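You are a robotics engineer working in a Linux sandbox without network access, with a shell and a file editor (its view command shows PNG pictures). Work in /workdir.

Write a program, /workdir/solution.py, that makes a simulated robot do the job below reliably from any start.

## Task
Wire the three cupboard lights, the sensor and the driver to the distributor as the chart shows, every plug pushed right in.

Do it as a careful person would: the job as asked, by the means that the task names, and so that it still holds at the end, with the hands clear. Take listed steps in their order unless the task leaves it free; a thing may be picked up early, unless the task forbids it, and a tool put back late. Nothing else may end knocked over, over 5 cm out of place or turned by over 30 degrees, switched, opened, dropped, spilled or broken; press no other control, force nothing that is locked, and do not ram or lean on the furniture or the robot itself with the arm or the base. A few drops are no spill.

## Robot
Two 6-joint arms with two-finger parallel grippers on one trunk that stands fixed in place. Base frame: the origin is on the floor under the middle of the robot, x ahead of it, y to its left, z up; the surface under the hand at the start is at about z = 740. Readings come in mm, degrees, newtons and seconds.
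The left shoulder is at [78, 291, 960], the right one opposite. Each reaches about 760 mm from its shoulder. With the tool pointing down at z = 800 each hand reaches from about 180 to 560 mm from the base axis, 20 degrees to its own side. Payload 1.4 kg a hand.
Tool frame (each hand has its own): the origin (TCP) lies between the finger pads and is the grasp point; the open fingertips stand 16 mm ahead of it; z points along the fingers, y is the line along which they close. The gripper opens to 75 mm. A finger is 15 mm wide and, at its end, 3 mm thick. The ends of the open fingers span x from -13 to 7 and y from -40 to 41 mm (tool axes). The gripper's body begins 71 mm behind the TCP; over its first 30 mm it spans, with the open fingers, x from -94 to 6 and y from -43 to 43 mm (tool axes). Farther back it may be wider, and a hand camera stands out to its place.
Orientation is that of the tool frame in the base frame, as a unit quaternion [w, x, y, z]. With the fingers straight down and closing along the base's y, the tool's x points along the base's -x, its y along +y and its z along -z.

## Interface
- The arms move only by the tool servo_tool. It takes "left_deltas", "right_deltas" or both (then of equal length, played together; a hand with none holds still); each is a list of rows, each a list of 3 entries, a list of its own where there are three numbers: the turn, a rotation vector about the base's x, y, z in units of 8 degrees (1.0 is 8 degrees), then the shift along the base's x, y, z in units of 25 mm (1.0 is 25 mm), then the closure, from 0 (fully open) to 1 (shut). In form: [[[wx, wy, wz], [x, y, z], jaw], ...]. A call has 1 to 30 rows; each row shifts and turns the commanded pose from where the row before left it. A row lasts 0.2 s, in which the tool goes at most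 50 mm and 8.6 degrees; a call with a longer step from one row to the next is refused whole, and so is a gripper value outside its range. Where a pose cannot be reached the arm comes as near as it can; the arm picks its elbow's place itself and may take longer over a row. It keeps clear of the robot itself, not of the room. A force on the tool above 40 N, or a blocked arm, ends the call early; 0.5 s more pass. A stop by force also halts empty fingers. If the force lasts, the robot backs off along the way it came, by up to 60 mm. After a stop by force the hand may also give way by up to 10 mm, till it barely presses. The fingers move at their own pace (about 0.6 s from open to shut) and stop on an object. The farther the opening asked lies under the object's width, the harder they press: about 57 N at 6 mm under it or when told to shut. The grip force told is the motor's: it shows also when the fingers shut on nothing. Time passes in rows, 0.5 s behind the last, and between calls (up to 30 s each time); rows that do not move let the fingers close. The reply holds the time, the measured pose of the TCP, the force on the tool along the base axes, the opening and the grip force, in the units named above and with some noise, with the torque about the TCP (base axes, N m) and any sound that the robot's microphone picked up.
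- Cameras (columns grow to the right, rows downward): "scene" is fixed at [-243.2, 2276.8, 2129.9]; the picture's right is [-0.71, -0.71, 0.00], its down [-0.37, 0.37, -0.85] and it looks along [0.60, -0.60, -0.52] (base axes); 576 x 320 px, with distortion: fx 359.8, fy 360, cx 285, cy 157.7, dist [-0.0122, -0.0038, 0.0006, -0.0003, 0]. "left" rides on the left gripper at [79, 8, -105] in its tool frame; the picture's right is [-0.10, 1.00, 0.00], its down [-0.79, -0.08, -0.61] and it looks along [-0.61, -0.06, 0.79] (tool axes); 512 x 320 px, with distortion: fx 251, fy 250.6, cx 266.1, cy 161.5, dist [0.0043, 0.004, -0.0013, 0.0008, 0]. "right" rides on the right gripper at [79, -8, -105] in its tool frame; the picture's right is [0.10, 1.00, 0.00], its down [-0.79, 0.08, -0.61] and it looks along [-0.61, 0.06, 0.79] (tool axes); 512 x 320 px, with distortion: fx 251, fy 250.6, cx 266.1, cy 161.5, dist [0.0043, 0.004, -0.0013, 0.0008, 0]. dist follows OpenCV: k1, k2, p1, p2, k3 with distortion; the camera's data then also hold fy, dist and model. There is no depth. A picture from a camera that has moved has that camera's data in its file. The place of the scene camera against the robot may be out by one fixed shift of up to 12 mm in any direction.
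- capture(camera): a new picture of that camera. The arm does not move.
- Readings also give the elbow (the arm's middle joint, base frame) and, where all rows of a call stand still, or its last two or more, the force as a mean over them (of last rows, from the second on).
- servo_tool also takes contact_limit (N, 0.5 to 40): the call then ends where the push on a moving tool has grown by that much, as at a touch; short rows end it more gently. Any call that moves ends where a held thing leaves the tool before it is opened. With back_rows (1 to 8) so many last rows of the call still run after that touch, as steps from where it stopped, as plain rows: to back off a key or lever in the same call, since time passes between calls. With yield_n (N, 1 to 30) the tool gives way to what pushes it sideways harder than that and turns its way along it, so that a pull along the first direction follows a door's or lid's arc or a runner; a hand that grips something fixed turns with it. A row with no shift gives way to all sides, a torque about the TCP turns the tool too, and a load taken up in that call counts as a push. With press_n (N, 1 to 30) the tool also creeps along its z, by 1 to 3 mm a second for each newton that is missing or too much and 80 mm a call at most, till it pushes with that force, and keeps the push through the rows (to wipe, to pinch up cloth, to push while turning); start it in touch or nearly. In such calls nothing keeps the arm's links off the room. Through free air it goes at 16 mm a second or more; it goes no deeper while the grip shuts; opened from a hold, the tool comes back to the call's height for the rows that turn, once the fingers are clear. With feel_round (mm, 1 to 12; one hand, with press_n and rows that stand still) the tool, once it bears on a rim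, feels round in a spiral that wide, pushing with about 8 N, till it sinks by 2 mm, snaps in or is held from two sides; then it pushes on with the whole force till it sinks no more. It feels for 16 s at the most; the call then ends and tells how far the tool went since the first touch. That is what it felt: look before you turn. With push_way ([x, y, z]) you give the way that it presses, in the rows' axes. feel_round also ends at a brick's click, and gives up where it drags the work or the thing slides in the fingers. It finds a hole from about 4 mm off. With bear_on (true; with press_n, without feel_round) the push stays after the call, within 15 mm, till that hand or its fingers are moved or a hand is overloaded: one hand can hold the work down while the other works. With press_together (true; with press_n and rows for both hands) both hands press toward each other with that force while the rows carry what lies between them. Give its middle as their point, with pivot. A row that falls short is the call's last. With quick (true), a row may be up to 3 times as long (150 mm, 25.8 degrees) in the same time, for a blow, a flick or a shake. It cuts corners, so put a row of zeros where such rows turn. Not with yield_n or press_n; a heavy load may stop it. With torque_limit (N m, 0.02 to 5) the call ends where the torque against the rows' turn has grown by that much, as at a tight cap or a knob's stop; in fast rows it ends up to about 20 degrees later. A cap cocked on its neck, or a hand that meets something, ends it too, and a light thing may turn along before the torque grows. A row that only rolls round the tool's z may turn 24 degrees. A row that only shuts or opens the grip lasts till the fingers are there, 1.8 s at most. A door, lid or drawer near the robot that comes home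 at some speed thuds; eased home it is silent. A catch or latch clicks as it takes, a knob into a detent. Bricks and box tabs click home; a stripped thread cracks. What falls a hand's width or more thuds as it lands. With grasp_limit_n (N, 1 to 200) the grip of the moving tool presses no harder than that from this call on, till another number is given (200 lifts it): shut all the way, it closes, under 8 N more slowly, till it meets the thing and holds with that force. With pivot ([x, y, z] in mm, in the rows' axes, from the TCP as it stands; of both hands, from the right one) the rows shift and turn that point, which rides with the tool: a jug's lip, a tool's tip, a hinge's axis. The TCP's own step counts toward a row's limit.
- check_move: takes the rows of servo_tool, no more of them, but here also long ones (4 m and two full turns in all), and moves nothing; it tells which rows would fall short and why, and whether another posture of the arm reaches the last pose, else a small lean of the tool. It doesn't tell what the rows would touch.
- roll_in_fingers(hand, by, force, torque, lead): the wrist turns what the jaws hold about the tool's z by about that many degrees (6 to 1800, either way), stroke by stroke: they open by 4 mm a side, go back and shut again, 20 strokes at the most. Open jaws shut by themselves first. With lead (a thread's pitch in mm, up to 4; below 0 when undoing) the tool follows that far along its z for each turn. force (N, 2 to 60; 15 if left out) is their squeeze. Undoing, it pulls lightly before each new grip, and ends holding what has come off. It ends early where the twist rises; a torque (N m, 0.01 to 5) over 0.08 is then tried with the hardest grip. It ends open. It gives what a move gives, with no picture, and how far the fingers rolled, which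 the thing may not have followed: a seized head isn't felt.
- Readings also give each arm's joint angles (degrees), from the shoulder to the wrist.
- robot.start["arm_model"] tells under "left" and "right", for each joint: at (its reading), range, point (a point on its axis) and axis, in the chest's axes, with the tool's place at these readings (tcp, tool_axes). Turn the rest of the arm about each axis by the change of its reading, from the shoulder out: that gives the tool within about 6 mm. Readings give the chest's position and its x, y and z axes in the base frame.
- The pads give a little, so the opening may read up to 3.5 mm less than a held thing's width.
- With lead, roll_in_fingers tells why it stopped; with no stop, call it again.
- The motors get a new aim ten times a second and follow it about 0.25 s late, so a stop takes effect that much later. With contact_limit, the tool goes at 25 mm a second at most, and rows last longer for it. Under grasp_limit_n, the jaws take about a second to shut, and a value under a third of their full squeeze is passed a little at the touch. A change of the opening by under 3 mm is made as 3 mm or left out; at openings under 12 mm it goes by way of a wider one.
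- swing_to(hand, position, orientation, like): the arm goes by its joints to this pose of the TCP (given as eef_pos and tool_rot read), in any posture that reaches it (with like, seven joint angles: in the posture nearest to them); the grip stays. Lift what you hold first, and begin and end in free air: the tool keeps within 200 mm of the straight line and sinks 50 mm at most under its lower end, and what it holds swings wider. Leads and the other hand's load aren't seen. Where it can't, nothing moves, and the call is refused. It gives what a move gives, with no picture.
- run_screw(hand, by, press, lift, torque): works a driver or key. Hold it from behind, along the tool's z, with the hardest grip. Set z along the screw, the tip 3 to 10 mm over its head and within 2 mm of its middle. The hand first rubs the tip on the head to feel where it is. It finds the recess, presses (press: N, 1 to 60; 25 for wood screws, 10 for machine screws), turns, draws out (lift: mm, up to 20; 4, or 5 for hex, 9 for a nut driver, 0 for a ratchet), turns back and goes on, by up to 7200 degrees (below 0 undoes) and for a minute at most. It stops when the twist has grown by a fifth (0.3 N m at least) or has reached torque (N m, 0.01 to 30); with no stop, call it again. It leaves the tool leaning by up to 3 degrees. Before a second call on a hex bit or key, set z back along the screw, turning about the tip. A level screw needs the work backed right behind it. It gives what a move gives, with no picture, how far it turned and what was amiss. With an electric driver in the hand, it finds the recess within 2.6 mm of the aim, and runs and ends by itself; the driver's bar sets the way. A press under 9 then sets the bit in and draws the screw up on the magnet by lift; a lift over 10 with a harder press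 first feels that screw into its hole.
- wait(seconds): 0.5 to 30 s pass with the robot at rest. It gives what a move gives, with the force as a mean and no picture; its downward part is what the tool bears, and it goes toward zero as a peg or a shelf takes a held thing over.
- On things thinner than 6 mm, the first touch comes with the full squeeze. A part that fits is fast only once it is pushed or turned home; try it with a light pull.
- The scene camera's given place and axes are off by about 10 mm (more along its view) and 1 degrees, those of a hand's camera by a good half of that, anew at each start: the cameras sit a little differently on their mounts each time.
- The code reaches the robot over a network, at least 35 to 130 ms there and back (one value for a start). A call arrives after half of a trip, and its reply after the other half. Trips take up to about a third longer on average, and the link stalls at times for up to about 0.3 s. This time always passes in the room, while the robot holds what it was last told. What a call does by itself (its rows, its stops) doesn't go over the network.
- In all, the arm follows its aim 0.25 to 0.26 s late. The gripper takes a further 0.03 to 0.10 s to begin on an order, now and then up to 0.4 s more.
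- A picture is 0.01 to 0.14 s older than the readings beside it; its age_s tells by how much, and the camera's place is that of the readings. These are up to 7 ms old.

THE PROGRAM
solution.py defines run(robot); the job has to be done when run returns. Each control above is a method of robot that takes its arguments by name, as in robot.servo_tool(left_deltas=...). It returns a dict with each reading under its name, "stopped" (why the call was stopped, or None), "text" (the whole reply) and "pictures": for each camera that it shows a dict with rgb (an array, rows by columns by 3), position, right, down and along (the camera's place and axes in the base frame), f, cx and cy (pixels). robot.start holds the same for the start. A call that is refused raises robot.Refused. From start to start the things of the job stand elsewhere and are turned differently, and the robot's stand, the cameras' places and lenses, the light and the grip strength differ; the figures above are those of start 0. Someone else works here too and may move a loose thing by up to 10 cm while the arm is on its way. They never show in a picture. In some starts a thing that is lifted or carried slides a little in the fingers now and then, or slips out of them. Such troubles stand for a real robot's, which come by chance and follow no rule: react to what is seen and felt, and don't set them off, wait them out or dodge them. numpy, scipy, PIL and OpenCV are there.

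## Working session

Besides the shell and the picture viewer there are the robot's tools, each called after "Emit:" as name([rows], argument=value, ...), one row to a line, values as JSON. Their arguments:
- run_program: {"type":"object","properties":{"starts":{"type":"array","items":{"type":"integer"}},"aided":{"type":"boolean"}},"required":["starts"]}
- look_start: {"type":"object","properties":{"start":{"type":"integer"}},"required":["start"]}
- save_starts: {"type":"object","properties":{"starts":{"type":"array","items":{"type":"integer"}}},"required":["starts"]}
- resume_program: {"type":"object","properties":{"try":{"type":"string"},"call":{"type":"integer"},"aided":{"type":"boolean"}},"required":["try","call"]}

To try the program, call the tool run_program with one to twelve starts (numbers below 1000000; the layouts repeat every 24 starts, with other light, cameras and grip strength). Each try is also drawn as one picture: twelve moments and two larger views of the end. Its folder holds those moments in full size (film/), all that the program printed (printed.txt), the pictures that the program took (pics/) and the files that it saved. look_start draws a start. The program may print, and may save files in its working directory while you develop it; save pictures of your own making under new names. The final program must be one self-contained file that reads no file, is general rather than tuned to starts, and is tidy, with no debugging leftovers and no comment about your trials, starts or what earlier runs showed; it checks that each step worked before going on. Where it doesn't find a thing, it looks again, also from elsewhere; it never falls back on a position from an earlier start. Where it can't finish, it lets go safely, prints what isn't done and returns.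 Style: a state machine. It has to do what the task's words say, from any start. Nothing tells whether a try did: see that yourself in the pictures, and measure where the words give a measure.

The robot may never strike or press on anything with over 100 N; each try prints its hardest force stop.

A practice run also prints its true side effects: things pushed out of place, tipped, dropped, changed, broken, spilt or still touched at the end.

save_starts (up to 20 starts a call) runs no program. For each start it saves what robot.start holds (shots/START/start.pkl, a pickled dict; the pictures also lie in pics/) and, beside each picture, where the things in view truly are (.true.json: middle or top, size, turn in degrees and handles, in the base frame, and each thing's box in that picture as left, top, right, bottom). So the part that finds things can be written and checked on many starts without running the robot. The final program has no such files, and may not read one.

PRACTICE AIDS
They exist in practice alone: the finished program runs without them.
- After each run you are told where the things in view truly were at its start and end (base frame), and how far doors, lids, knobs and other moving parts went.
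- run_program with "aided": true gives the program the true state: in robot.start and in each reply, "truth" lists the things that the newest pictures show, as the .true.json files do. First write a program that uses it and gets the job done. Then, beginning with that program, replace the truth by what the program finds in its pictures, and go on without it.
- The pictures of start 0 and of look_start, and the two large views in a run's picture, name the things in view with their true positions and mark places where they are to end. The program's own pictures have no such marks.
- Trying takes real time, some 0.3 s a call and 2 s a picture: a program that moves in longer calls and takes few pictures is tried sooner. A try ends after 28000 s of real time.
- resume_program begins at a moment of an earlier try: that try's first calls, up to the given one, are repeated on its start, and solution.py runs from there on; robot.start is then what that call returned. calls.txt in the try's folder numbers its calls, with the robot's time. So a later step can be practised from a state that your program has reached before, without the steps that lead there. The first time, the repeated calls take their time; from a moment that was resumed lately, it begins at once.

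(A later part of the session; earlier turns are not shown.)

```bash
cd /workdir && cat src/g_leads.py src/h_plans.py
```

```text
# ----------------------------------------------------------------------------------------------------------------
# Plugs and leads on the table. A plug's frame: the middle of its body, x along the pin
# ----------------------------------------------------------------------------------------------------------------

COLOURS = WHITE, BLACK, RED = ("white", "black", "red")
HALF_LENGTH, HALF_WIDTH, TAIL, CABLE_RADIUS = 13.0, 6.5, 10.0, 1.75
PIN = {WHITE: 10.0, BLACK: 15.0, RED: 10.0}
CABLE = {WHITE: 430.0, BLACK: 265.0, RED: 245.0}  # from tail to tail, or to the driver
WORST_MISFIT = 70.0
GREEN = np.float32([-0.2, 1.0, -0.8])
TABLE_FRONT, TABLE_RIGHT, TABLE_LEFT = -248.0, -440.0, 505.0
BODY = np.array(list(itertools.product((-HALF_LENGTH, HALF_LENGTH), *[(-HALF_WIDTH, HALF_WIDTH)] * 2)))


class Plug:
    """A plug and how it lies; fit tells how clearly it was seen, and surety how clearly which end has the pin."""

    def __init__(self, colour, centre, axes, fit=0.0, surety=0.0):
        self.colour, self.centre, self.axes, self.fit, self.surety = colour, vec(centre), axes, fit, surety

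    def reversed(self):
        return Plug(self.colour, self.centre, self.axes * [-1, -1, 1], self.fit, -self.surety)

    @property
    def heading(self):
        return heading_of(self.axes[:, 0])

    def place(self, along, left=0.0, up=0.0):
        return self.centre + np.stack(np.broadcast_arrays(along, left, up), -1) @ self.axes.T

    def __repr__(self):  #DBG
        return f"<{self.colour} {self.centre.round(1)} h{self.heading:.0f} f{self.fit:.2f} s{self.surety:.2f}>"  #DBG


def on_table(local, margin=0.0):
    """Whether these places, in the board's frame, lie on the free part of the table."""
    ahead, left = local[..., 0], local[..., 1]
    plate = (ahead > PLATE[0] - margin) & (left > PLATE[1] - margin) & (left < PLATE[2] + margin)
    return ((ahead > TABLE_FRONT + margin) & (ahead < BACK_WALL - margin) & (left > TABLE_RIGHT + margin)
            & (left < TABLE_LEFT - margin) & ~plate)


def paints(view, board):
    """How white, black and red each pixel is against the table around it, in three channels of about 0 to 1.

    A shadow is as green as the table, which tells it from a black plug.
    """
    colour = np.log(blur(view.rgb.astype(np.float32), 0.6) + 3.0)
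    small = cv2.resize(colour, None, fx=0.25, fy=0.25, interpolation=cv2.INTER_AREA)
    pixels = 4.0 * np.indices(small.shape[:2])[::-1].reshape(2, -1).T + 1.5
    places = view.on_plane(pixels, UP * TABLE)
    free, inner = [(on_table(board.local(places), margin) & ((places - view.eye) @ view.axes[:, 2] > 0))
                   .reshape(small.shape[:2]).astype(np.float32) for margin in (0.0, 3.0)]
    table = inner * shrink(view.open_mask(), 4)[2::4, 2::4]
    if table.sum() < 30:
        return np.zeros_like(colour)
    ground = np.broadcast_to(np.median(small[table > 0], 0), small.shape)
    for spread, sigma in ((0.3, 8.0), (0.16, 4.0), (0.12, 3.0)):
        weight = table * np.exp(-((small - ground) ** 2).mean(2) / spread ** 2 - (((small - ground) @ GREEN) / 0.1) ** 2)
        ground = (blur(small * weight[..., None], sigma) + 0.02 * ground) / (blur(weight, sigma) + 0.02)[..., None]
    ground, free = [cv2.resize(image, view.rgb.shape[1::-1], interpolation=cv2.INTER_LINEAR) for image in (ground, free)]
    relief = colour - ground
    light, red = relief.mean(2), np.clip((relief[..., 0] - relief[..., 1:].mean(2) - 0.3) / 0.7, 0.0, 1.0)
    grey = np.clip(-blur(relief @ GREEN, 0.6) / 0.17, -0.2, 1.1) * np.clip(1.0 - 3.0 * red, 0.0, 1.0)
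    dark = np.clip((-light - 0.1) / 0.3, 0.0, 1.0)
    white = (1.0 - dark) * (0.4 * grey + 0.6 * np.clip(light / 0.45, -0.2, 1.1) * (red < 0.2))
    black = 0.75 * grey * dark + 0.3 * np.clip((-light - 0.3) / 0.6, 0.0, 1.0) * (red < 0.2)
    return np.dstack([white, black, red]) * (0.4 + 0.6 * free[..., None])


def plug_fit(view, image, centres, axes, margin):
    """How well plugs in these poses fit one channel of a view's paints, and what share of each one is in view."""
    eye = np.einsum("nij,ni->nj", axes, view.eye - centres)

    def shade(points):
        values, seen = view.sample(centres[:, None] + np.einsum("nij,pj->npi", axes, points), image)
        return values, seen.astype(np.float32)

    def step(points, normal):
        (inner, seen), (outer, seen_too) = shade(points - margin * normal), shade(points + margin * normal)
        return ((inner - outer) * seen * seen_too).sum(1) / np.maximum((seen * seen_too).sum(1), 0.5 * len(points))

    top, seen = shade(np.array([(x, y, HALF_WIDTH) for x in np.linspace(-10, 10, 5) for y in (-4, 0, 4)]))
    top = np.minimum(top, 1.0)
    mean = (top * seen).sum(1) / np.maximum(seen.sum(1), 1.0)
    fit = solid = 0.4 * mean + 0.6 * np.sort(np.where(seen > 0, top, mean[:, None]), 1)[:, :7].mean(1)
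    for axis, sign in itertools.product((0, 1), (-1, 1)):
        normal, half = sign * np.eye(3)[axis], BODY[-1, axis]
        spots = np.linspace(-11, 11, 7) if axis else (-5.0, -3.5, 3.5, 5.0)
        edge = half * normal + np.outer(spots, np.eye(3)[1 - axis])
        shown = np.clip((eye @ normal - half) / np.maximum(eye[:, 2], 1.0) * HALF_WIDTH / margin, 0.0, 1.0)
        upper, lower = step(edge + HALF_WIDTH * UP, normal), step(edge - (HALF_WIDTH - 1.0) * UP, normal)
        fit = fit + (0.4 if axis else 0.3) * (np.maximum(upper, -0.1) + shown * np.maximum(lower, 0.0))
    return fit * np.clip(0.4 + 1.1 * solid, 0.4, 1.0), seen.mean(1)


def tail_fit(view, image, plug):
    """How clearly a view shows a tail with a cable behind this plug: from about -1 (none) to 1."""
    eye = (view.eye - plug.centre) @ plug.axes

    def shade(along, left, up):
        values, seen = view.sample(plug.place(along, left, up), image)
        hidden = along + (eye[0] - along) * (HALF_WIDTH - up) / (eye[2] - up) > -HALF_LENGTH - 1.5
        return (np.clip(values / 0.8, 0.0, 1.0) - 0.5) * (seen & ~(hidden & (eye[0] > along)))

    flanks = shade(np.array([-15.5, -18.0, -20.5]), np.array([[-2.3], [2.3]]), 1.0).mean()
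    swing, bend, run = np.meshgrid(np.arange(-24, 25, 6), np.arange(-2.4, 2.5, 0.4), np.arange(2, 40, 4), indexing="ij")
    arcs = -HALF_LENGTH - TAIL - 4.0 * np.exp(1j * np.radians(swing + bend * run)).cumsum(2)
    cable = np.average(shade(arcs.real, arcs.imag, np.maximum(-0.2 * run, -4.5)), 2, 50.0 - run).max()
    return 0.8 * flanks + 1.2 * cable


class Scan:
    """What some views of the table show of the plugs and leads."""

    def __init__(self, views, board):
        self.views, self.board = views, board
        self.paints = {view: paints(view, board) for view in views}

    def picture(self, grid):
        """The paints on a raster, and how well each cell is seen."""
        return mosaic(self.views, grid.points(), self.paints.get)

    def witnesses(self, colour, point):
        """The views that see a point best, each with its weight and its paint of a colour."""
        rated = [(view.sample(point)[1] * (view.eye[2] - TABLE) / norm(view.eye - point) ** 2, view) for view in self.views]
        return [(quality ** 2, view, np.ascontiguousarray(self.paints[view][..., COLOURS.index(colour)]))
                for quality, view in sorted(rated, key=lambda pair: -pair[0])[:3] if quality > 0]

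    def fits(self, colour, centres, axes, margin):
        total, weights = np.zeros(len(centres)), 1e-30
        for weight, view, image in self.witnesses(colour, centres.mean(0)):
            fit, share = plug_fit(view, image, centres, axes, margin)
            weight *= share.mean() ** 4 + 1e-3
            total, weights = total + weight * fit, weights + weight
        return total / weights

    def tail(self, plug):
        """How clearly the views show a tail with a cable behind this plug, or 0 if none of them can tell."""
        witnesses = self.witnesses(plug.colour, plug.place(-HALF_LENGTH))
        return (sum(weight * tail_fit(view, image, plug) for weight, view, image in witnesses)
                / (1e-30 + sum(weight for weight, _, _ in witnesses)))

    def orient(self, plug):
        """The plug, turned round if the cable is seen at its other end."""
        plug.surety = self.tail(plug) - self.tail(plug.reversed())
        return plug if plug.surety > 0 else plug.reversed()

    def search(self, plug, reach, step, turns, margin):
        """The best of the poses around that of a plug."""
        shifts = np.arange(-reach, reach + 0.01, step)
        centres = plug.place(*np.meshgrid(shifts, shifts)).reshape(-1, 3)
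        axes = np.array([frame(plug.heading + angle) for angle in turns])
        centres, axes = np.repeat(centres, len(axes), 0), np.tile(axes, (len(centres), 1, 1))
        fits = self.fits(plug.colour, centres, axes, margin)
        return Plug(plug.colour, centres[fits.argmax()], axes[fits.argmax()], fits.max())

    def sharpen(self, plug):
        plug = self.search(plug, 3.0, 1.0, np.arange(-12, 13, 4), 1.6)
        return self.search(plug, 1.0, 0.5, np.arange(-3, 4, 1.5), 1.2)

    def plugs(self, colour, around=None, reach=None):
        """All that may be plugs of a colour, the clearest first."""
        if around is None:
            grid = self.board.plan(60, TABLE_LEFT, TABLE + 11.0, (215, 630), 1.5)
        else:
            grid = Grid(vec(around[:2] + reach, TABLE + 11.0), (-1, 0, 0), (0, -1, 0), (int(reach / 0.75),) * 2, 1.5)
        picture, quality = self.picture(grid)
        inside = on_table(self.board.local(grid.points()), -4.0) & (quality > 0.2)
        solid = blur(cv2.morphologyEx(np.clip(picture[..., COLOURS.index(colour)], 0, 1) * inside, cv2.MORPH_OPEN, disc(2)), 4.0)
        peaks = np.argwhere((solid == cv2.dilate(solid, disc(5))) & (solid > 0.12))
        found = []
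        for row, column in sorted(peaks, key=lambda peak: -solid[tuple(peak)])[:16]:
            plug = Plug(colour, vec(grid.place(row, column)[:2], TABLE + HALF_WIDTH), np.eye(3))
            found.append(self.sharpen(self.search(plug, 7.5, 2.5, np.arange(0, 180, 15), 2.4)))
        distinct = []
        for plug in sorted(found, key=lambda each: -each.fit):
            local = self.board.local(plug.centre)
            if on_table(local, 2.0 if local[0] < 15.0 else 30.0) and not any(overlap(plug, other) for other in distinct):
                distinct.append(self.orient(plug))
        return distinct

    def misfits(self, plugs):
        """For each two of these white plugs, how badly a white cable of the right length fits between their tails."""
        grid = self.board.plan(20.0, TABLE_LEFT, TABLE + 3.0, (290, 945))
        picture, quality = self.picture(grid)
        gaps = np.where(quality > 0.2, 1.0 - np.clip(blur(picture[..., 0], 0.7) / 0.7, 0.0, 1.0), 0.6).astype(np.float32)
        tails, ways = [np.array([complex(*grid.cell(plug.place(along))) for plug in plugs])
                       for along in (-HALF_LENGTH - TAIL, -HALF_LENGTH - TAIL - 1.0)]
        ways = ways - tails
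        costs = np.empty((len(plugs), len(plugs)))
        for k, (tail, way) in enumerate(zip(tails, ways)):
            ends, courses, cost = trace(gaps, tail, way, CABLE[WHITE])
            miss = (ends[:, None] - tails) / ways
            costs[k] = (cost[:, None] + (miss.real / 3.0) ** 2 + (miss.imag / 2.0) ** 2
                        + (np.angle(-courses[:, None] / ways, deg=True) / 15.0) ** 2).min(0)
        return np.minimum(0.5 * (costs + costs.T), WORST_MISFIT)


def trace(gaps, start, way, length):
    """The ends, last directions and costs of the smooth lines of that length that keep best off the gaps.

    Places and directions are complex numbers: row + i * column.
    """
    count, bends = round(length / 6.0), np.array([-24.0, -12.0, -4.0, 0.0, 4.0, 12.0, 24.0])
    ends, ways, costs = np.array([start]), np.array([way]), np.zeros(1)
    for _ in range(count):
        ways = ways[:, None] * np.exp(1j * np.radians(bends))
        middles, ends = [(ends[:, None] + ways * part * length / count).ravel() for part in (0.5, 1.0)]
        costs = (costs[:, None] + (bends / 22.0) ** 2).ravel() + sum(lookup(gaps, p.imag, p.real) for p in (middles, ends))
        ways, order = ways.ravel(), costs.argsort()
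        cells = np.round(ends.real / 2.0) + 1e3 * np.round(ends.imag / 3.0) + 1e6 * np.round(np.angle(ways, deg=True) / 10.0)
        keep = order[np.sort(np.unique(cells[order], return_index=True)[1])[:1500]]
        ends, ways, costs = ends[keep], ways[keep], costs[keep]
    return ends, ways, costs


def overlap(plug, other):
    axis, other_axis = [each.place(np.linspace(-11, 11, 6)) for each in (plug, other)]
    return norm(axis[:, None, :2] - other_axis[:, :2], 2).min() < 8.0
# ----------------------------------------------------------------------------------------------------------------
# Plans: how to take a plug, and where to lay it down first if no hand can bring it to its socket as it lies
# ----------------------------------------------------------------------------------------------------------------

OPEN_GAP = 22.0
CROWDED = -48.0  # a plug nearer to the boxes than this would end under other plugs
# Where the fingertips may take a plug: how far along it, how high over the table, how wide open, at what cost.
Hold = collections.namedtuple("Hold", "along height gap cost")
BODY_HOLDS = (Hold(-3.0, 3.0, OPEN_GAP, 0.0), Hold(-7.0, 4.8, OPEN_GAP, 0.6), Hold(2.0, 4.8, OPEN_GAP, 0.8))
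CABLE_HOLD = Hold(-35.0, 0.7, 15.0, 4.0)
CAMERA_BOX = np.array(list(itertools.product((63.0, 95.0), (-26.0, 26.0), (-121.0, -89.0))))


@functools.lru_cache(maxsize=None)
def hand_points(gap):
    """Points all over the fingers, the gripper's body and the camera, in the tool frame."""
    return np.array([a + part * (b - a) for piece in finger_slices(gap) + [CAMERA_BOX]
                     for a, b in itertools.combinations(piece, 2) for part in (0.0, 0.15, 0.35, 0.65, 1.0)])


def seat(board, colour, left, height=SOCKET_HEIGHT, out=0.0, roll=0.0):
    """A plug in line with a socket, so far out of it."""
    return Plug(colour, board.place(-HALF_LENGTH - out, left, height), frame(board.heading, 0.0, roll))


class Grip:
    """A way to hold a plug: the pose of an arm's tool in the plug's frame."""

    def __init__(self, arm, tcp, tool, hold):
        self.arm, self.tcp, self.tool, self.hold = arm, tcp, tool, hold
        self.wedged = False

    @classmethod
    def astride(cls, arm, tool, hold, side=0.0):
        """The grip with the fingertips on both sides of a lying plug."""
        tips = np.array([(x, y * hold.gap, FINGERTIP[2]) for x in (FINGER[0][1], FINGER_BACK) for y in (-0.5, 0.5)]) @ tool.T
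        return cls(arm, vec(hold.along, side, hold.height - HALF_WIDTH) - vec(tips.mean(0)[:2], tips[:, 2].min()), tool, hold)

    def closed(self, tcp, tool, plug):
        """The grip that comes of shutting the fingers in this pose, which centre and straighten the plug."""
        ahead = plug.axes[:, 0] @ tool * [1, 0, 1]
        ahead, side = ahead / norm(ahead), vec(0, np.sign(self.tool[1, 1]), 0)
        axes = np.array([ahead, side, np.cross(ahead, side)])
        return Grip(self.arm, axes @ ((tcp - plug.centre) @ tool * [1, 0, 1]), axes, self.hold)

    def is_holding(self):
        """Whether the fingers stand as far apart as the thing that they are to hold is thick."""
        return 1.0 < self.arm.gap < 9.0 if self.hold is CABLE_HOLD else 10.5 < self.arm.gap < 13.6

    def check(self):
        if not self.is_holding():
            raise Trouble("the plug has slipped out")

    def pose(self, plug):
        return plug.place(*self.tcp), plug.axes @ self.tool

    def point(self, along):
        """A point on the plug's axis in the tool frame."""
        return (vec(along, 0, 0) - self.tcp) @ self.tool

    def below(self, plug):
        """The plug in the hand as it would lie on the table straight below."""
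        tcp, tool = self.arm.true_pose()
        return Plug(plug.colour, vec((tcp + tool @ self.point(0.0))[:2], TABLE + HALF_WIDTH),
                    frame(heading_of(tool @ self.tool[0])), plug.fit, plug.surety)


class Plan:
    """Take a plug with a grip, then lay it down as goal shows or, with no goal, plug it in leaning by roll."""

    def __init__(self, cost, grip, roll=0.0, goal=None):
        self.cost, self.grip, self.roll, self.goal = cost, grip, roll, goal

    def __bool__(self):
        return bool(self.cost < math.inf)


def cheapest(plans):
    return min(plans, key=lambda plan: plan.cost, default=Plan(math.inf, None))


def distance(points, plug, below=0.0):
    """How near these points come to a plug, or to the space that reaches so far below it."""
    along, left, up = ((points - plug.centre) @ plug.axes).T
    return np.maximum.reduce([along - HALF_LENGTH - 2.0, -along - HALF_LENGTH - 5.0, np.abs(left) - HALF_WIDTH,
                              up - HALF_WIDTH, -up - HALF_WIDTH - below]).min()


class Planner:
    """Finds plans for one plug among the other plugs, loose and seated. It shuns the holds that have failed."""

    def __init__(self, arms, board, plug, socket, loose, seated, failures):
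        self.arms, self.board, self.plug, self.socket = arms, board, plug, socket
        self.loose, self.seated = loose, seated
        self.costs = {hold: hold.cost + 2.5 * failures[hold.cost] for hold in (*BODY_HOLDS, CABLE_HOLD)}
        self.entries = {hold: list(self.ways_in(hold)) for hold in BODY_HOLDS}

    def strain(self, grip, plug):
        """A cost for holding a plug in this pose; infinite where the arm or the room does not allow it."""
        tcp, tool = grip.pose(plug)
        local = hand_points(round(grip.hold.gap))
        points = tcp + local @ tool.T
        margin = 0.04 * (FINGERTIP[2] - local[:, 2]) - (1.5 if grip.wedged else 0.0)
        if (self.board.clearance(points) < margin).any() or any(distance(points, p, 35.0) < 1.5 for p in self.seated):
            return math.inf
        room = grip.arm.room(tcp, tool)
        if room < 1.5:
            return math.inf
        return 4.0 / room + sum(np.interp(distance(points, other), (0.0, 2.0, 5.0), (15.0, 2.5, 0.0)) for other in self.loose)

    def ways_in(self, hold):
        """The grips, with the hand's lean, in which an arm can push the plug into its socket."""
        for arm, tilt in itertools.product(self.arms, (30, 22, 38)):
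            grip = Grip.astride(arm, tool_axes(0.0, tilt), hold)
            for roll in (0, -12, 12, -24, 24):
                cost = max(self.strain(grip, seat(self.board, self.plug.colour, self.socket, out=out, roll=roll))
                           for out in (0.0, 35.0))
                if cost < math.inf:
                    yield Plan(cost + abs(roll) / 10.0 + abs(tilt - 30) / 20.0, grip, roll)
                if cost < 1.2:
                    break

    def direct(self, plug, holds=BODY_HOLDS):
        """The best plan that takes a plug from this pose straight to the socket."""
        return cheapest(Plan(way.cost + self.costs[hold] + self.strain(way.grip, plug), way.grip, way.roll)
                        for hold in holds for way in self.entries[hold])

    def grips(self):
        """The grips that can lift the plug, whichever way round, as plans without a goal."""
        for (hold, cost), arm, spin in itertools.product(self.costs.items(), self.arms, (0, 180)):
            for tilt, roll in itertools.product((10, -10, 30, 42), (0, -14, 14)):
                grip = Grip.astride(arm, tool_axes(spin, tilt, roll), hold)
                yield Plan(cost + abs(tilt - 10) / 30.0 + abs(roll) / 10.0 + self.strain(grip, self.plug), grip)
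            grip = hold is not CABLE_HOLD and self.wedge(arm, spin, hold)
            if grip:
                yield Plan(cost + 2.0 + self.strain(grip, self.plug), grip)

    def wedge(self, arm, spin, hold):
        """For a plug that lies along the plate: the grip with one finger sliding down the plate's front."""
        board, plug = self.board, self.plug
        way = math.copysign(90.0, wrap(plug.heading + spin - board.heading))
        ahead, left = board.local(plug.place(hold.along))[:2]
        if ahead < -38.0 or abs(wrap(plug.heading + spin - board.heading - way)) > 35.0:
            return None
        gap = max(OPEN_GAP, PLATE[0] - ahead + HALF_WIDTH + 4.0)
        tool = plug.axes.T @ tool_axes(board.heading + way, 0.0, -math.copysign(14.0, way))
        along, side = ((board.place(PLATE[0] - FINGER[0][2] - 0.485 * gap, left) - plug.centre) @ plug.axes)[:2]
        grip = Grip.astride(arm, tool, Hold(along, 1.2, gap, hold.cost), side)
        grip.wedged = True
        return grip

    def places(self, scan, anchor, taut, stow):
        """Poses to lay the plug down in, each with a cost for the cable's bend, its pull and what lies there.

        To stow the plug is to lay it before its own socket, where other leads will pass it by.
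        """
        board, plug = self.board, self.plug
        grid = board.plan(0.0, TABLE_LEFT, TABLE + 3.0, (130, 475), 2.0)
        clutter = np.clip(scan.picture(grid)[0].max(2) - 0.25, 0.0, 1.0)
        footprint = np.meshgrid(np.arange(-24.0, 30.0, 3.0), np.arange(-18.0, 19.0, 3.0))
        needed = wrap(board.heading - plug.heading)
        for angle in [0.0, *np.copysign(np.arange(20.0, abs(needed) + 10.0, 15.0), needed)]:
            chord = 110.0 * np.sinc(angle / 360.0)
            natural = plug.centre - 110.0 * level(plug.heading) + chord * level(plug.heading + angle / 2)
            middle = board.place(-75.0, self.socket, plug.centre[2]) if stow else natural
            for shift in itertools.product(np.arange(-7, 8) * (12.0 if stow else 20.0), repeat=2):
                goal = Plug(plug.colour, middle + board.axes @ vec(shift, 0.0), frame(plug.heading + angle))
                local = board.local(goal.centre)
                stretch = -math.inf if anchor is None else norm(goal.place(-HALF_LENGTH - TAIL - 25.0) - anchor) + 25.0
                stretch -= CABLE[plug.colour]
                if local[0] < CROWDED - 20.0 and on_table(local, 45.0) and not (taut and stretch > -25.0):
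                    rows, columns = grid.cell(goal.place(*footprint))
                    bend = abs(needed - angle) / 25.0 + abs(shift[1]) / 25.0 if stow else abs(angle) / 60.0
                    yield (norm(shift) / 40.0 + bend + max(stretch, 0.0) / 60.0 + 40.0 * lookup(clutter, columns, rows).mean()
                           + 5.0 * any(norm(other.centre - goal.centre) < 45.0 for other in self.loose)), goal

    def detour(self, plans, places):
        """A plan that lays the plug where it can go on to its socket, or else on the way to such a place."""
        plans = sorted(filter(None, plans), key=lambda plan: plan.cost)
        plans = [plan for arm, way in itertools.product(self.arms, (-1, 1)) for plan in
                 [each for each in plans if each.grip.arm is arm and way * each.grip.tool[1, 1] > 0][:3]]
        closed = [plan.grip.closed(*plan.grip.pose(self.plug), self.plug) for plan in plans]

        def carry(cost, goal):
            return cheapest(Plan(cost + plan.cost + self.strain(grip, goal), plan.grip, goal=goal)
                            for plan, grip in zip(plans, closed))

        best, least = cheapest([]), cheapest(plans).cost
        places = sorted(places, key=lambda place: place[0])
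        for cost, goal in places:
            if cost + least >= best.cost - 1.0:
                break
            plan = carry(cost, goal)
            if plan.cost < best.cost:
                spring = math.copysign(5.0 + abs(wrap(goal.heading - self.plug.heading)) / 6.0, wrap(goal.heading - self.board.heading))
                plan.cost += max(self.direct(Plug(goal.colour, goal.centre, frame(goal.heading + angle)), BODY_HOLDS[:1]).cost
                                 for angle in (0.0, spring))
                best = cheapest([best, plan])
        if best:
            return best
        stage = self.board.place(-110.0, self.socket)
        places = [(0.3 * cost + norm(goal.centre - stage) / 40.0 + abs(wrap(goal.heading - self.board.heading)) / 20.0, goal)
                  for cost, goal in places if norm(goal.centre - self.plug.centre) > 30.0]
        return next(filter(None, (carry(*place) for place in sorted(places, key=lambda place: place[0]))), best)
```

```bash
cd /workdir && cat src/i_wiring.py src/d_motion.py
```

```text
# ----------------------------------------------------------------------------------------------------------------
# The wiring: which plugs belong to one lead, and which socket each of them is to go to
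# ----------------------------------------------------------------------------------------------------------------

LEAST_FIT = {WHITE: 0.85, BLACK: 0.55, RED: 0.8}


class End:
    """One end of a lead: its plug as last seen, or the socket that it sits in."""

    def __init__(self, colour):
        self.colour, self.plug, self.socket = colour, None, None
        self.in_sight, self.handled, self.failures = False, 0, collections.Counter()

    def see(self, plug):
        """Takes a new sighting of the plug, weighing its direction against the one that was known."""
        if self.plug and norm(self.plug.centre - plug.centre) < 30.0:
            plug.surety += 0.6 * self.plug.surety * (plug.axes[:, 0] @ self.plug.axes[:, 0])
        self.plug, self.in_sight = plug if plug.surety >= 0 else plug.reversed(), True


def pairings(items):
    """All ways to split the items into pairs."""
    if not items:
        yield []
    for k in range(1, len(items)):
        for rest in pairings(items[1:k] + items[k + 1:]):
            yield [(items[0], items[k])] + rest


class Wiring:
    """What is known of the five leads."""

    def __init__(self, board, chart):
        self.board = board
        self.circuits = [(lamp, TERMINALS[chart[lamp]]) for lamp in LAMPS]
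        self.ends = [End(colour) for colour in [WHITE] * 6 + [BLACK] * 2 + [RED]]
        self.misfit = np.full((6, 6), 0.5 * WORST_MISFIT)

    def loose(self, colour=None):
        return [end for end in self.ends if end.socket is None and colour in (None, end.colour)]

    def seated(self):
        return [seat(self.board, end.colour, end.socket) for end in self.ends if end.socket is not None]

    def check_seats(self, scan):
        """Counts a plug as loose again if a scan shows its socket empty."""
        for end in self.ends:
            if end.socket is not None and scan.tail(seat(self.board, end.colour, end.socket)) < -0.25:
                print(f"A {end.colour} plug has come out of its socket.")
                note("OUT", end.socket)  #DBG
                end.plug, end.socket = Plug(end.colour, self.board.place(-60.0, end.socket, TABLE), np.eye(3)), None

    def update(self, scan):
        """Recognises the loose plugs in a new scan and follows the white cables between them."""
        self.check_seats(scan)
        for colour in COLOURS:
            ends = self.loose(colour)
            found = [plug for plug in scan.plugs(colour) if plug.fit > LEAST_FIT[colour]] if ends else []
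            note("scan", colour, len(ends), [(self.board.local(p.centre)[:2].round().tolist(), round(p.heading), round(float(p.fit), 1), round(float(p.surety), 1)) for p in found[:len(ends) + 1]])  #DBG
            found = found[:len(ends)]
            moved = [[math.sqrt(norm(end.plug.centre - plug.centre) + 0.5 * min(abs(wrap(end.plug.heading - plug.heading)), 60.0))
                      if end.plug else 9.0 for plug in found] for end in ends]
            for end in ends:
                end.in_sight = False
            for row, column in zip(*optimize.linear_sum_assignment(np.reshape(moved, (len(ends), len(found))))):
                ends[row].see(found[column])
        seen = [k for k, end in enumerate(self.ends[:6]) if end.socket is None and end.in_sight]
        if len(seen) > 1:
            self.misfit[np.ix_(seen, seen)] += 0.6 * (scan.misfits([self.ends[k].plug for k in seen])
                                                      - self.misfit[np.ix_(seen, seen)])

    def where(self, end):
        """Where an end is, as (ahead, left)."""
        if end.socket is not None:
            return vec(0.0, end.socket)
        return self.board.local(end.plug.centre)[:2] if end.plug else vec(TABLE_FRONT, 0.0)

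    def share_out(self, leads, circuits):
        """Gives each circuit a lead, as lists of (end, socket); empty if the seated ends do not allow it.

        The leads that lie nearer to the board go first, so that none ends under those that are wired before it.
        """
        options = []
        for order, flips in itertools.product(itertools.permutations(leads), itertools.product((1, -1), repeat=len(leads))):
            shares = [list(zip(lead[::flip], circuit)) for lead, flip, circuit in zip(order, flips, circuits)]
            if all(end.socket in (None, socket) for share in shares for end, socket in share):
                options.append((sum(rank * self.where(end)[0] + (self.where(end)[1] - socket) ** 2 / 5000.0
                                    for rank, share in enumerate(shares) for end, socket in share), shares))
        return min(options, key=lambda option: option[0], default=(math.inf, []))[1]

    def leads(self):
        """Each lead as a list of (end, socket), in the order of work, and how sure a half-wired lead's pairing is."""
        options = []
        for pairs in pairings(list(range(6))):
            shares = self.share_out([[self.ends[k] for k in pair] for pair in pairs], self.circuits)
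            if shares:
                options.append((sum(self.misfit[pair] for pair in pairs), shares))
        (cost, leads), *others = sorted(options, key=lambda option: option[0])
        begun = [lead for lead in leads if sum(end.socket is None for end, _ in lead) == 1]
        margin = min((other - cost for other, shares in others if any(lead not in shares for lead in begun)), default=math.inf)
        leads = leads + self.share_out([self.ends[6:8]], [(SENSOR, TERMINALS["S"])])
        for lead in leads:
            (first, first_socket), (second, second_socket) = lead
            if norm(self.where(second) - (0.0, first_socket)) > norm(self.where(first) - (0.0, second_socket)):
                lead.reverse()
        return leads + [[(self.ends[8], TERMINALS["IN"])]], margin
# ----------------------------------------------------------------------------------------------------------------
# Motion: straight paths, and the joints' friction taken out by feed-forward and by closing the loop
# ----------------------------------------------------------------------------------------------------------------

FRICTION = vec(0.22, 0.65, 0.52, 0.45, 0.36, 0.33)
STICKINESS = vec(0.12, 0.17, 0.28, 0.22, 0.13, 0.15)
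STIFFNESS = vec(80.0, 80.0, 80.0, 10.0, 10.0, 10.0)  # N m per radian
MOST_ROWS, ROW_TURN = 30, 7.0
CRUISE = TABLE + 90.0
GAZE = vec(-0.39, 0.0, 0.92)  # in the tool frame: where the camera sees past the fingers


class Trouble(Exception):
    """A step did not work out."""


class Rig:
    """Moves the arms and takes their pictures."""

    def __init__(self, robot):
        self.robot = robot
        self.arms = [Arm(robot.start, hand) for hand in HANDS]
        self.parked, self.heard = set(), ""

    @staticmethod
    def rows_between(arm, start, end, shift, angle):
        """How many rows of so long a shift or so wide an angle lead from one posture to another."""
        (a, a_tool), (b, b_tool) = arm.chain.forward(start)[:2], arm.chain.forward(end)[:2]
        return max(norm(b - a) / shift, math.degrees(norm(rotvec_of(b_tool @ a_tool.T))) / angle, 1e-6)

    def play(self, arm, aims):
        """Commands these motor angles, one to a row. Returns why the rows ended early, if they did."""
        steps = zip(np.vstack([arm.aim, aims]), aims)
        aims = [q for a, b in steps for q in np.linspace(a, b, 2 + int(self.rows_between(arm, a, b, 46.0, 8.2)))[1:]]
        for first in range(0, len(aims), MOST_ROWS):
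            part = np.vstack([arm.aim, aims[first:first + MOST_ROWS]])
            poses = [arm.chain.forward(q)[:2] for q in part]
            rows = [[(np.degrees(rotvec_of(tool @ last_tool.T)) / 8.0).tolist(), ((tcp - last) / 25.0).tolist(), arm.jaw]
                    for (last, last_tool), (tcp, tool) in zip(poses, poses[1:])]
            try:
                reply = self.robot.servo_tool(**{arm.hand + "_deltas": rows})
            except self.robot.Refused as refusal:
                raise Trouble(f"a move was refused: {refusal}") from refusal
            arm.aim = part[-1]
            for each in self.arms:
                each.read(reply)
            self.heard += str(reply.get("heard") or "")
            stopped = reply["stopped"] or ("out of reach" if "out of reach" in reply["text"] else None)
            if stopped and "the measured one" in stopped:
                arm.aim = arm.q.copy()
            elif stopped:
                line = np.vstack([np.linspace(a, b, 20) for a, b in zip(part, part[1:])])
                arm.aim = line[norm(line - arm.q, 1).argmin()]
            if stopped:
                return stopped
        return None

    def path(self, arm, poses, speed):
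        """Motor angles, a row apart, that lead on straight lines by way of these poses of the tool to the last one."""
        knots, rows = [arm.q], [0.0]
        for number, (tcp, tool) in enumerate(poses, 1):
            start, (goal, miss) = knots[-1], arm.solve(tcp, tool)
            if miss > (3.0 if number == len(poses) else 30.0):
                raise Trouble(f"the {arm.hand} hand cannot reach {np.round(tcp).tolist()}")
            origin = arm.true_pose(start)[0]
            for part in np.linspace(0, 1, 2 + int(norm(tcp - origin) / 25 + np.abs(goal - start).max() / 12))[1:]:
                q = start + part * (goal - start)
                straight, miss = arm.solve(origin + part * (tcp - origin), arm.true_pose(q)[1], q)
                knots.append(straight if miss < 1.0 else q)
                rows.append(rows[-1] + self.rows_between(arm, *knots[-2:], speed, ROW_TURN))
        pace = np.cumsum([0.5] + [1.0] * math.ceil(rows[-1] - 1.3) + [0.55, 0.25])
        return np.transpose([np.interp(pace / pace[-1] * rows[-1], rows, joint) for joint in np.transpose(knots)])

    def follow(self, arm, path):
        """Plays a path with each joint's aim ahead of it by that joint's friction."""
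        way, aims = np.clip((arm.aim - arm.q) / FRICTION, -1, 1), []
        for before, q in zip(np.vstack([arm.q, path]), path):
            way = np.clip(way + (q - before) / 0.06, -1, 1)
            aims.append(q + FRICTION * way)
        stopped = self.play(arm, aims)
        if not stopped:
            drift = arm.aim - arm.q - FRICTION * way
            arm.aim = arm.aim - drift * (0.2 if np.abs(drift).max() < 1.2 else 1.0)
        return stopped

    def move(self, arm, *poses, speed=38.0):
        """Goes through these poses of the tool, in free air."""
        stopped = self.follow(arm, self.path(arm, poses, speed))
        if stopped:
            raise Trouble(f"the {arm.hand} arm was stopped: {stopped}")

    def settle(self, arm, tcp, tool, tolerance, axes, tip=FINGERTIP, nudges=10):
        """Nudges the joints that promise most until a point of the tool is in place, along the given axes."""
        scale = np.diag(1.0 / vec(tolerance)) @ axes.T
        for attempt in range(nudges + 1):
            at, rot = arm.true_pose()
            points, joints = arm.chain.forward(arm.q)[2:]
            error = vec(scale @ (tcp + tool @ tip - at - rot @ tip), np.degrees(rotvec_of(tool @ rot.T)) / 2.5)
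            note("   settle", attempt, error.round(1))  #DBG
            if norm(error) < 1.0 + 0.06 * attempt or attempt == nudges:
                return norm(error) < 2.0
            effect = np.vstack([scale @ np.radians(np.cross(joints, at + rot @ tip - points)).T, joints.T / 2.5])
            plans = []
            for used in itertools.product((0.0, 1.0), repeat=6):
                part = effect * used
                step = np.linalg.solve(part.T @ part + 0.05 * np.eye(6), part.T @ error)
                plans.append((3.0 * norm(error - part @ step) ** 2 + norm(part * STICKINESS) ** 2, step))
            step = min(plans[1:], key=lambda plan: plan[0])[1]
            way, lag = np.sign(step) * (np.abs(step) > 0.01), arm.aim - arm.q
            lag = np.where(way, way * np.maximum(0.8 * FRICTION, way * lag), np.clip(lag, -FRICTION / 2, FRICTION / 2))
            aim = arm.q + step + lag
            if self.play(arm, np.linspace(arm.aim, aim, 3 + int(np.abs(step).max()))[1:]):
                return False

    def loaded(self, arm, tool, tip, force):
        """The motor angles that hold a point of the tool where it is, in these axes and against this force."""
        at, rot = arm.true_pose()
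        q = arm.solve(at + (rot - tool) @ tip, tool, arm.q)[0]
        at, rot, points, axes = arm.chain.forward(q)
        return q + np.degrees(np.cross(axes, (at + rot @ tip - points) / 1000.0) @ force / STIFFNESS)

    def ramp(self, arm, *aims, pace=2.5):
        """Leads the motors' aims evenly through these angles, by so many degrees a row at the most."""
        rows = [arm.aim]
        for aim in aims:
            rows += list(np.linspace(rows[-1], aim, 2 + int(np.abs(aim - rows[-1]).max() / pace))[1:])
        return self.play(arm, rows[1:])

    def grip(self, arm, gap):
        """Opens or shuts the fingers where they are."""
        arm.set_gap(gap)
        self.play(arm, [arm.aim] * 3)

    def travel(self, arm, tcp, tool):
        """Goes to a pose by way of the cruising height."""
        at, rot = arm.true_pose()
        over = vec(tcp[:2], max(tcp[2], CRUISE))
        way = [(vec(at[:2], CRUISE), rot)] if at[2] < CRUISE - 10.0 else []
        self.parked.discard(arm)
        self.move(arm, *way, (over, tool))
        if tcp[2] < CRUISE:
            self.move(arm, (tcp, tool), speed=20.0)

    def park(self, arm):
        if arm not in self.parked:
            self.travel(arm, vec(230.0, 430.0 * arm.side, 1000.0), tool_axes(30.0 * arm.side))
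            self.parked.add(arm)

    def reach(self, arm, tcp, tool):
        """Goes to a pose after the other arm has made room."""
        self.park(self.arms[1 - self.arms.index(arm)])
        self.travel(arm, tcp, tool)

    def look(self, arm):
        picture = self.robot.capture(camera=arm.hand)["pictures"][arm.hand]
        arm.read_picture(picture)
        return View(picture, arm)

    def behold(self, arms, point, heading, tilt, distance):
        """A view of a point from as near to this direction as one of the arms gets, or None."""
        for swing, lean in sorted(itertools.product((0, -20, 20, -45, 45), (0, 12, -10, 25, 40)), key=norm):
            tool = tool_axes(heading + swing, tilt + lean)
            for arm in arms:
                tcp = point - tool @ (arm.eye + distance * GAZE)
                if tcp[2] > BOX_TOP + 25.0 and arm.room(tcp, tool) > 2.0:
                    self.reach(arm, tcp, tool)
                    return self.look(arm)
        return None
```

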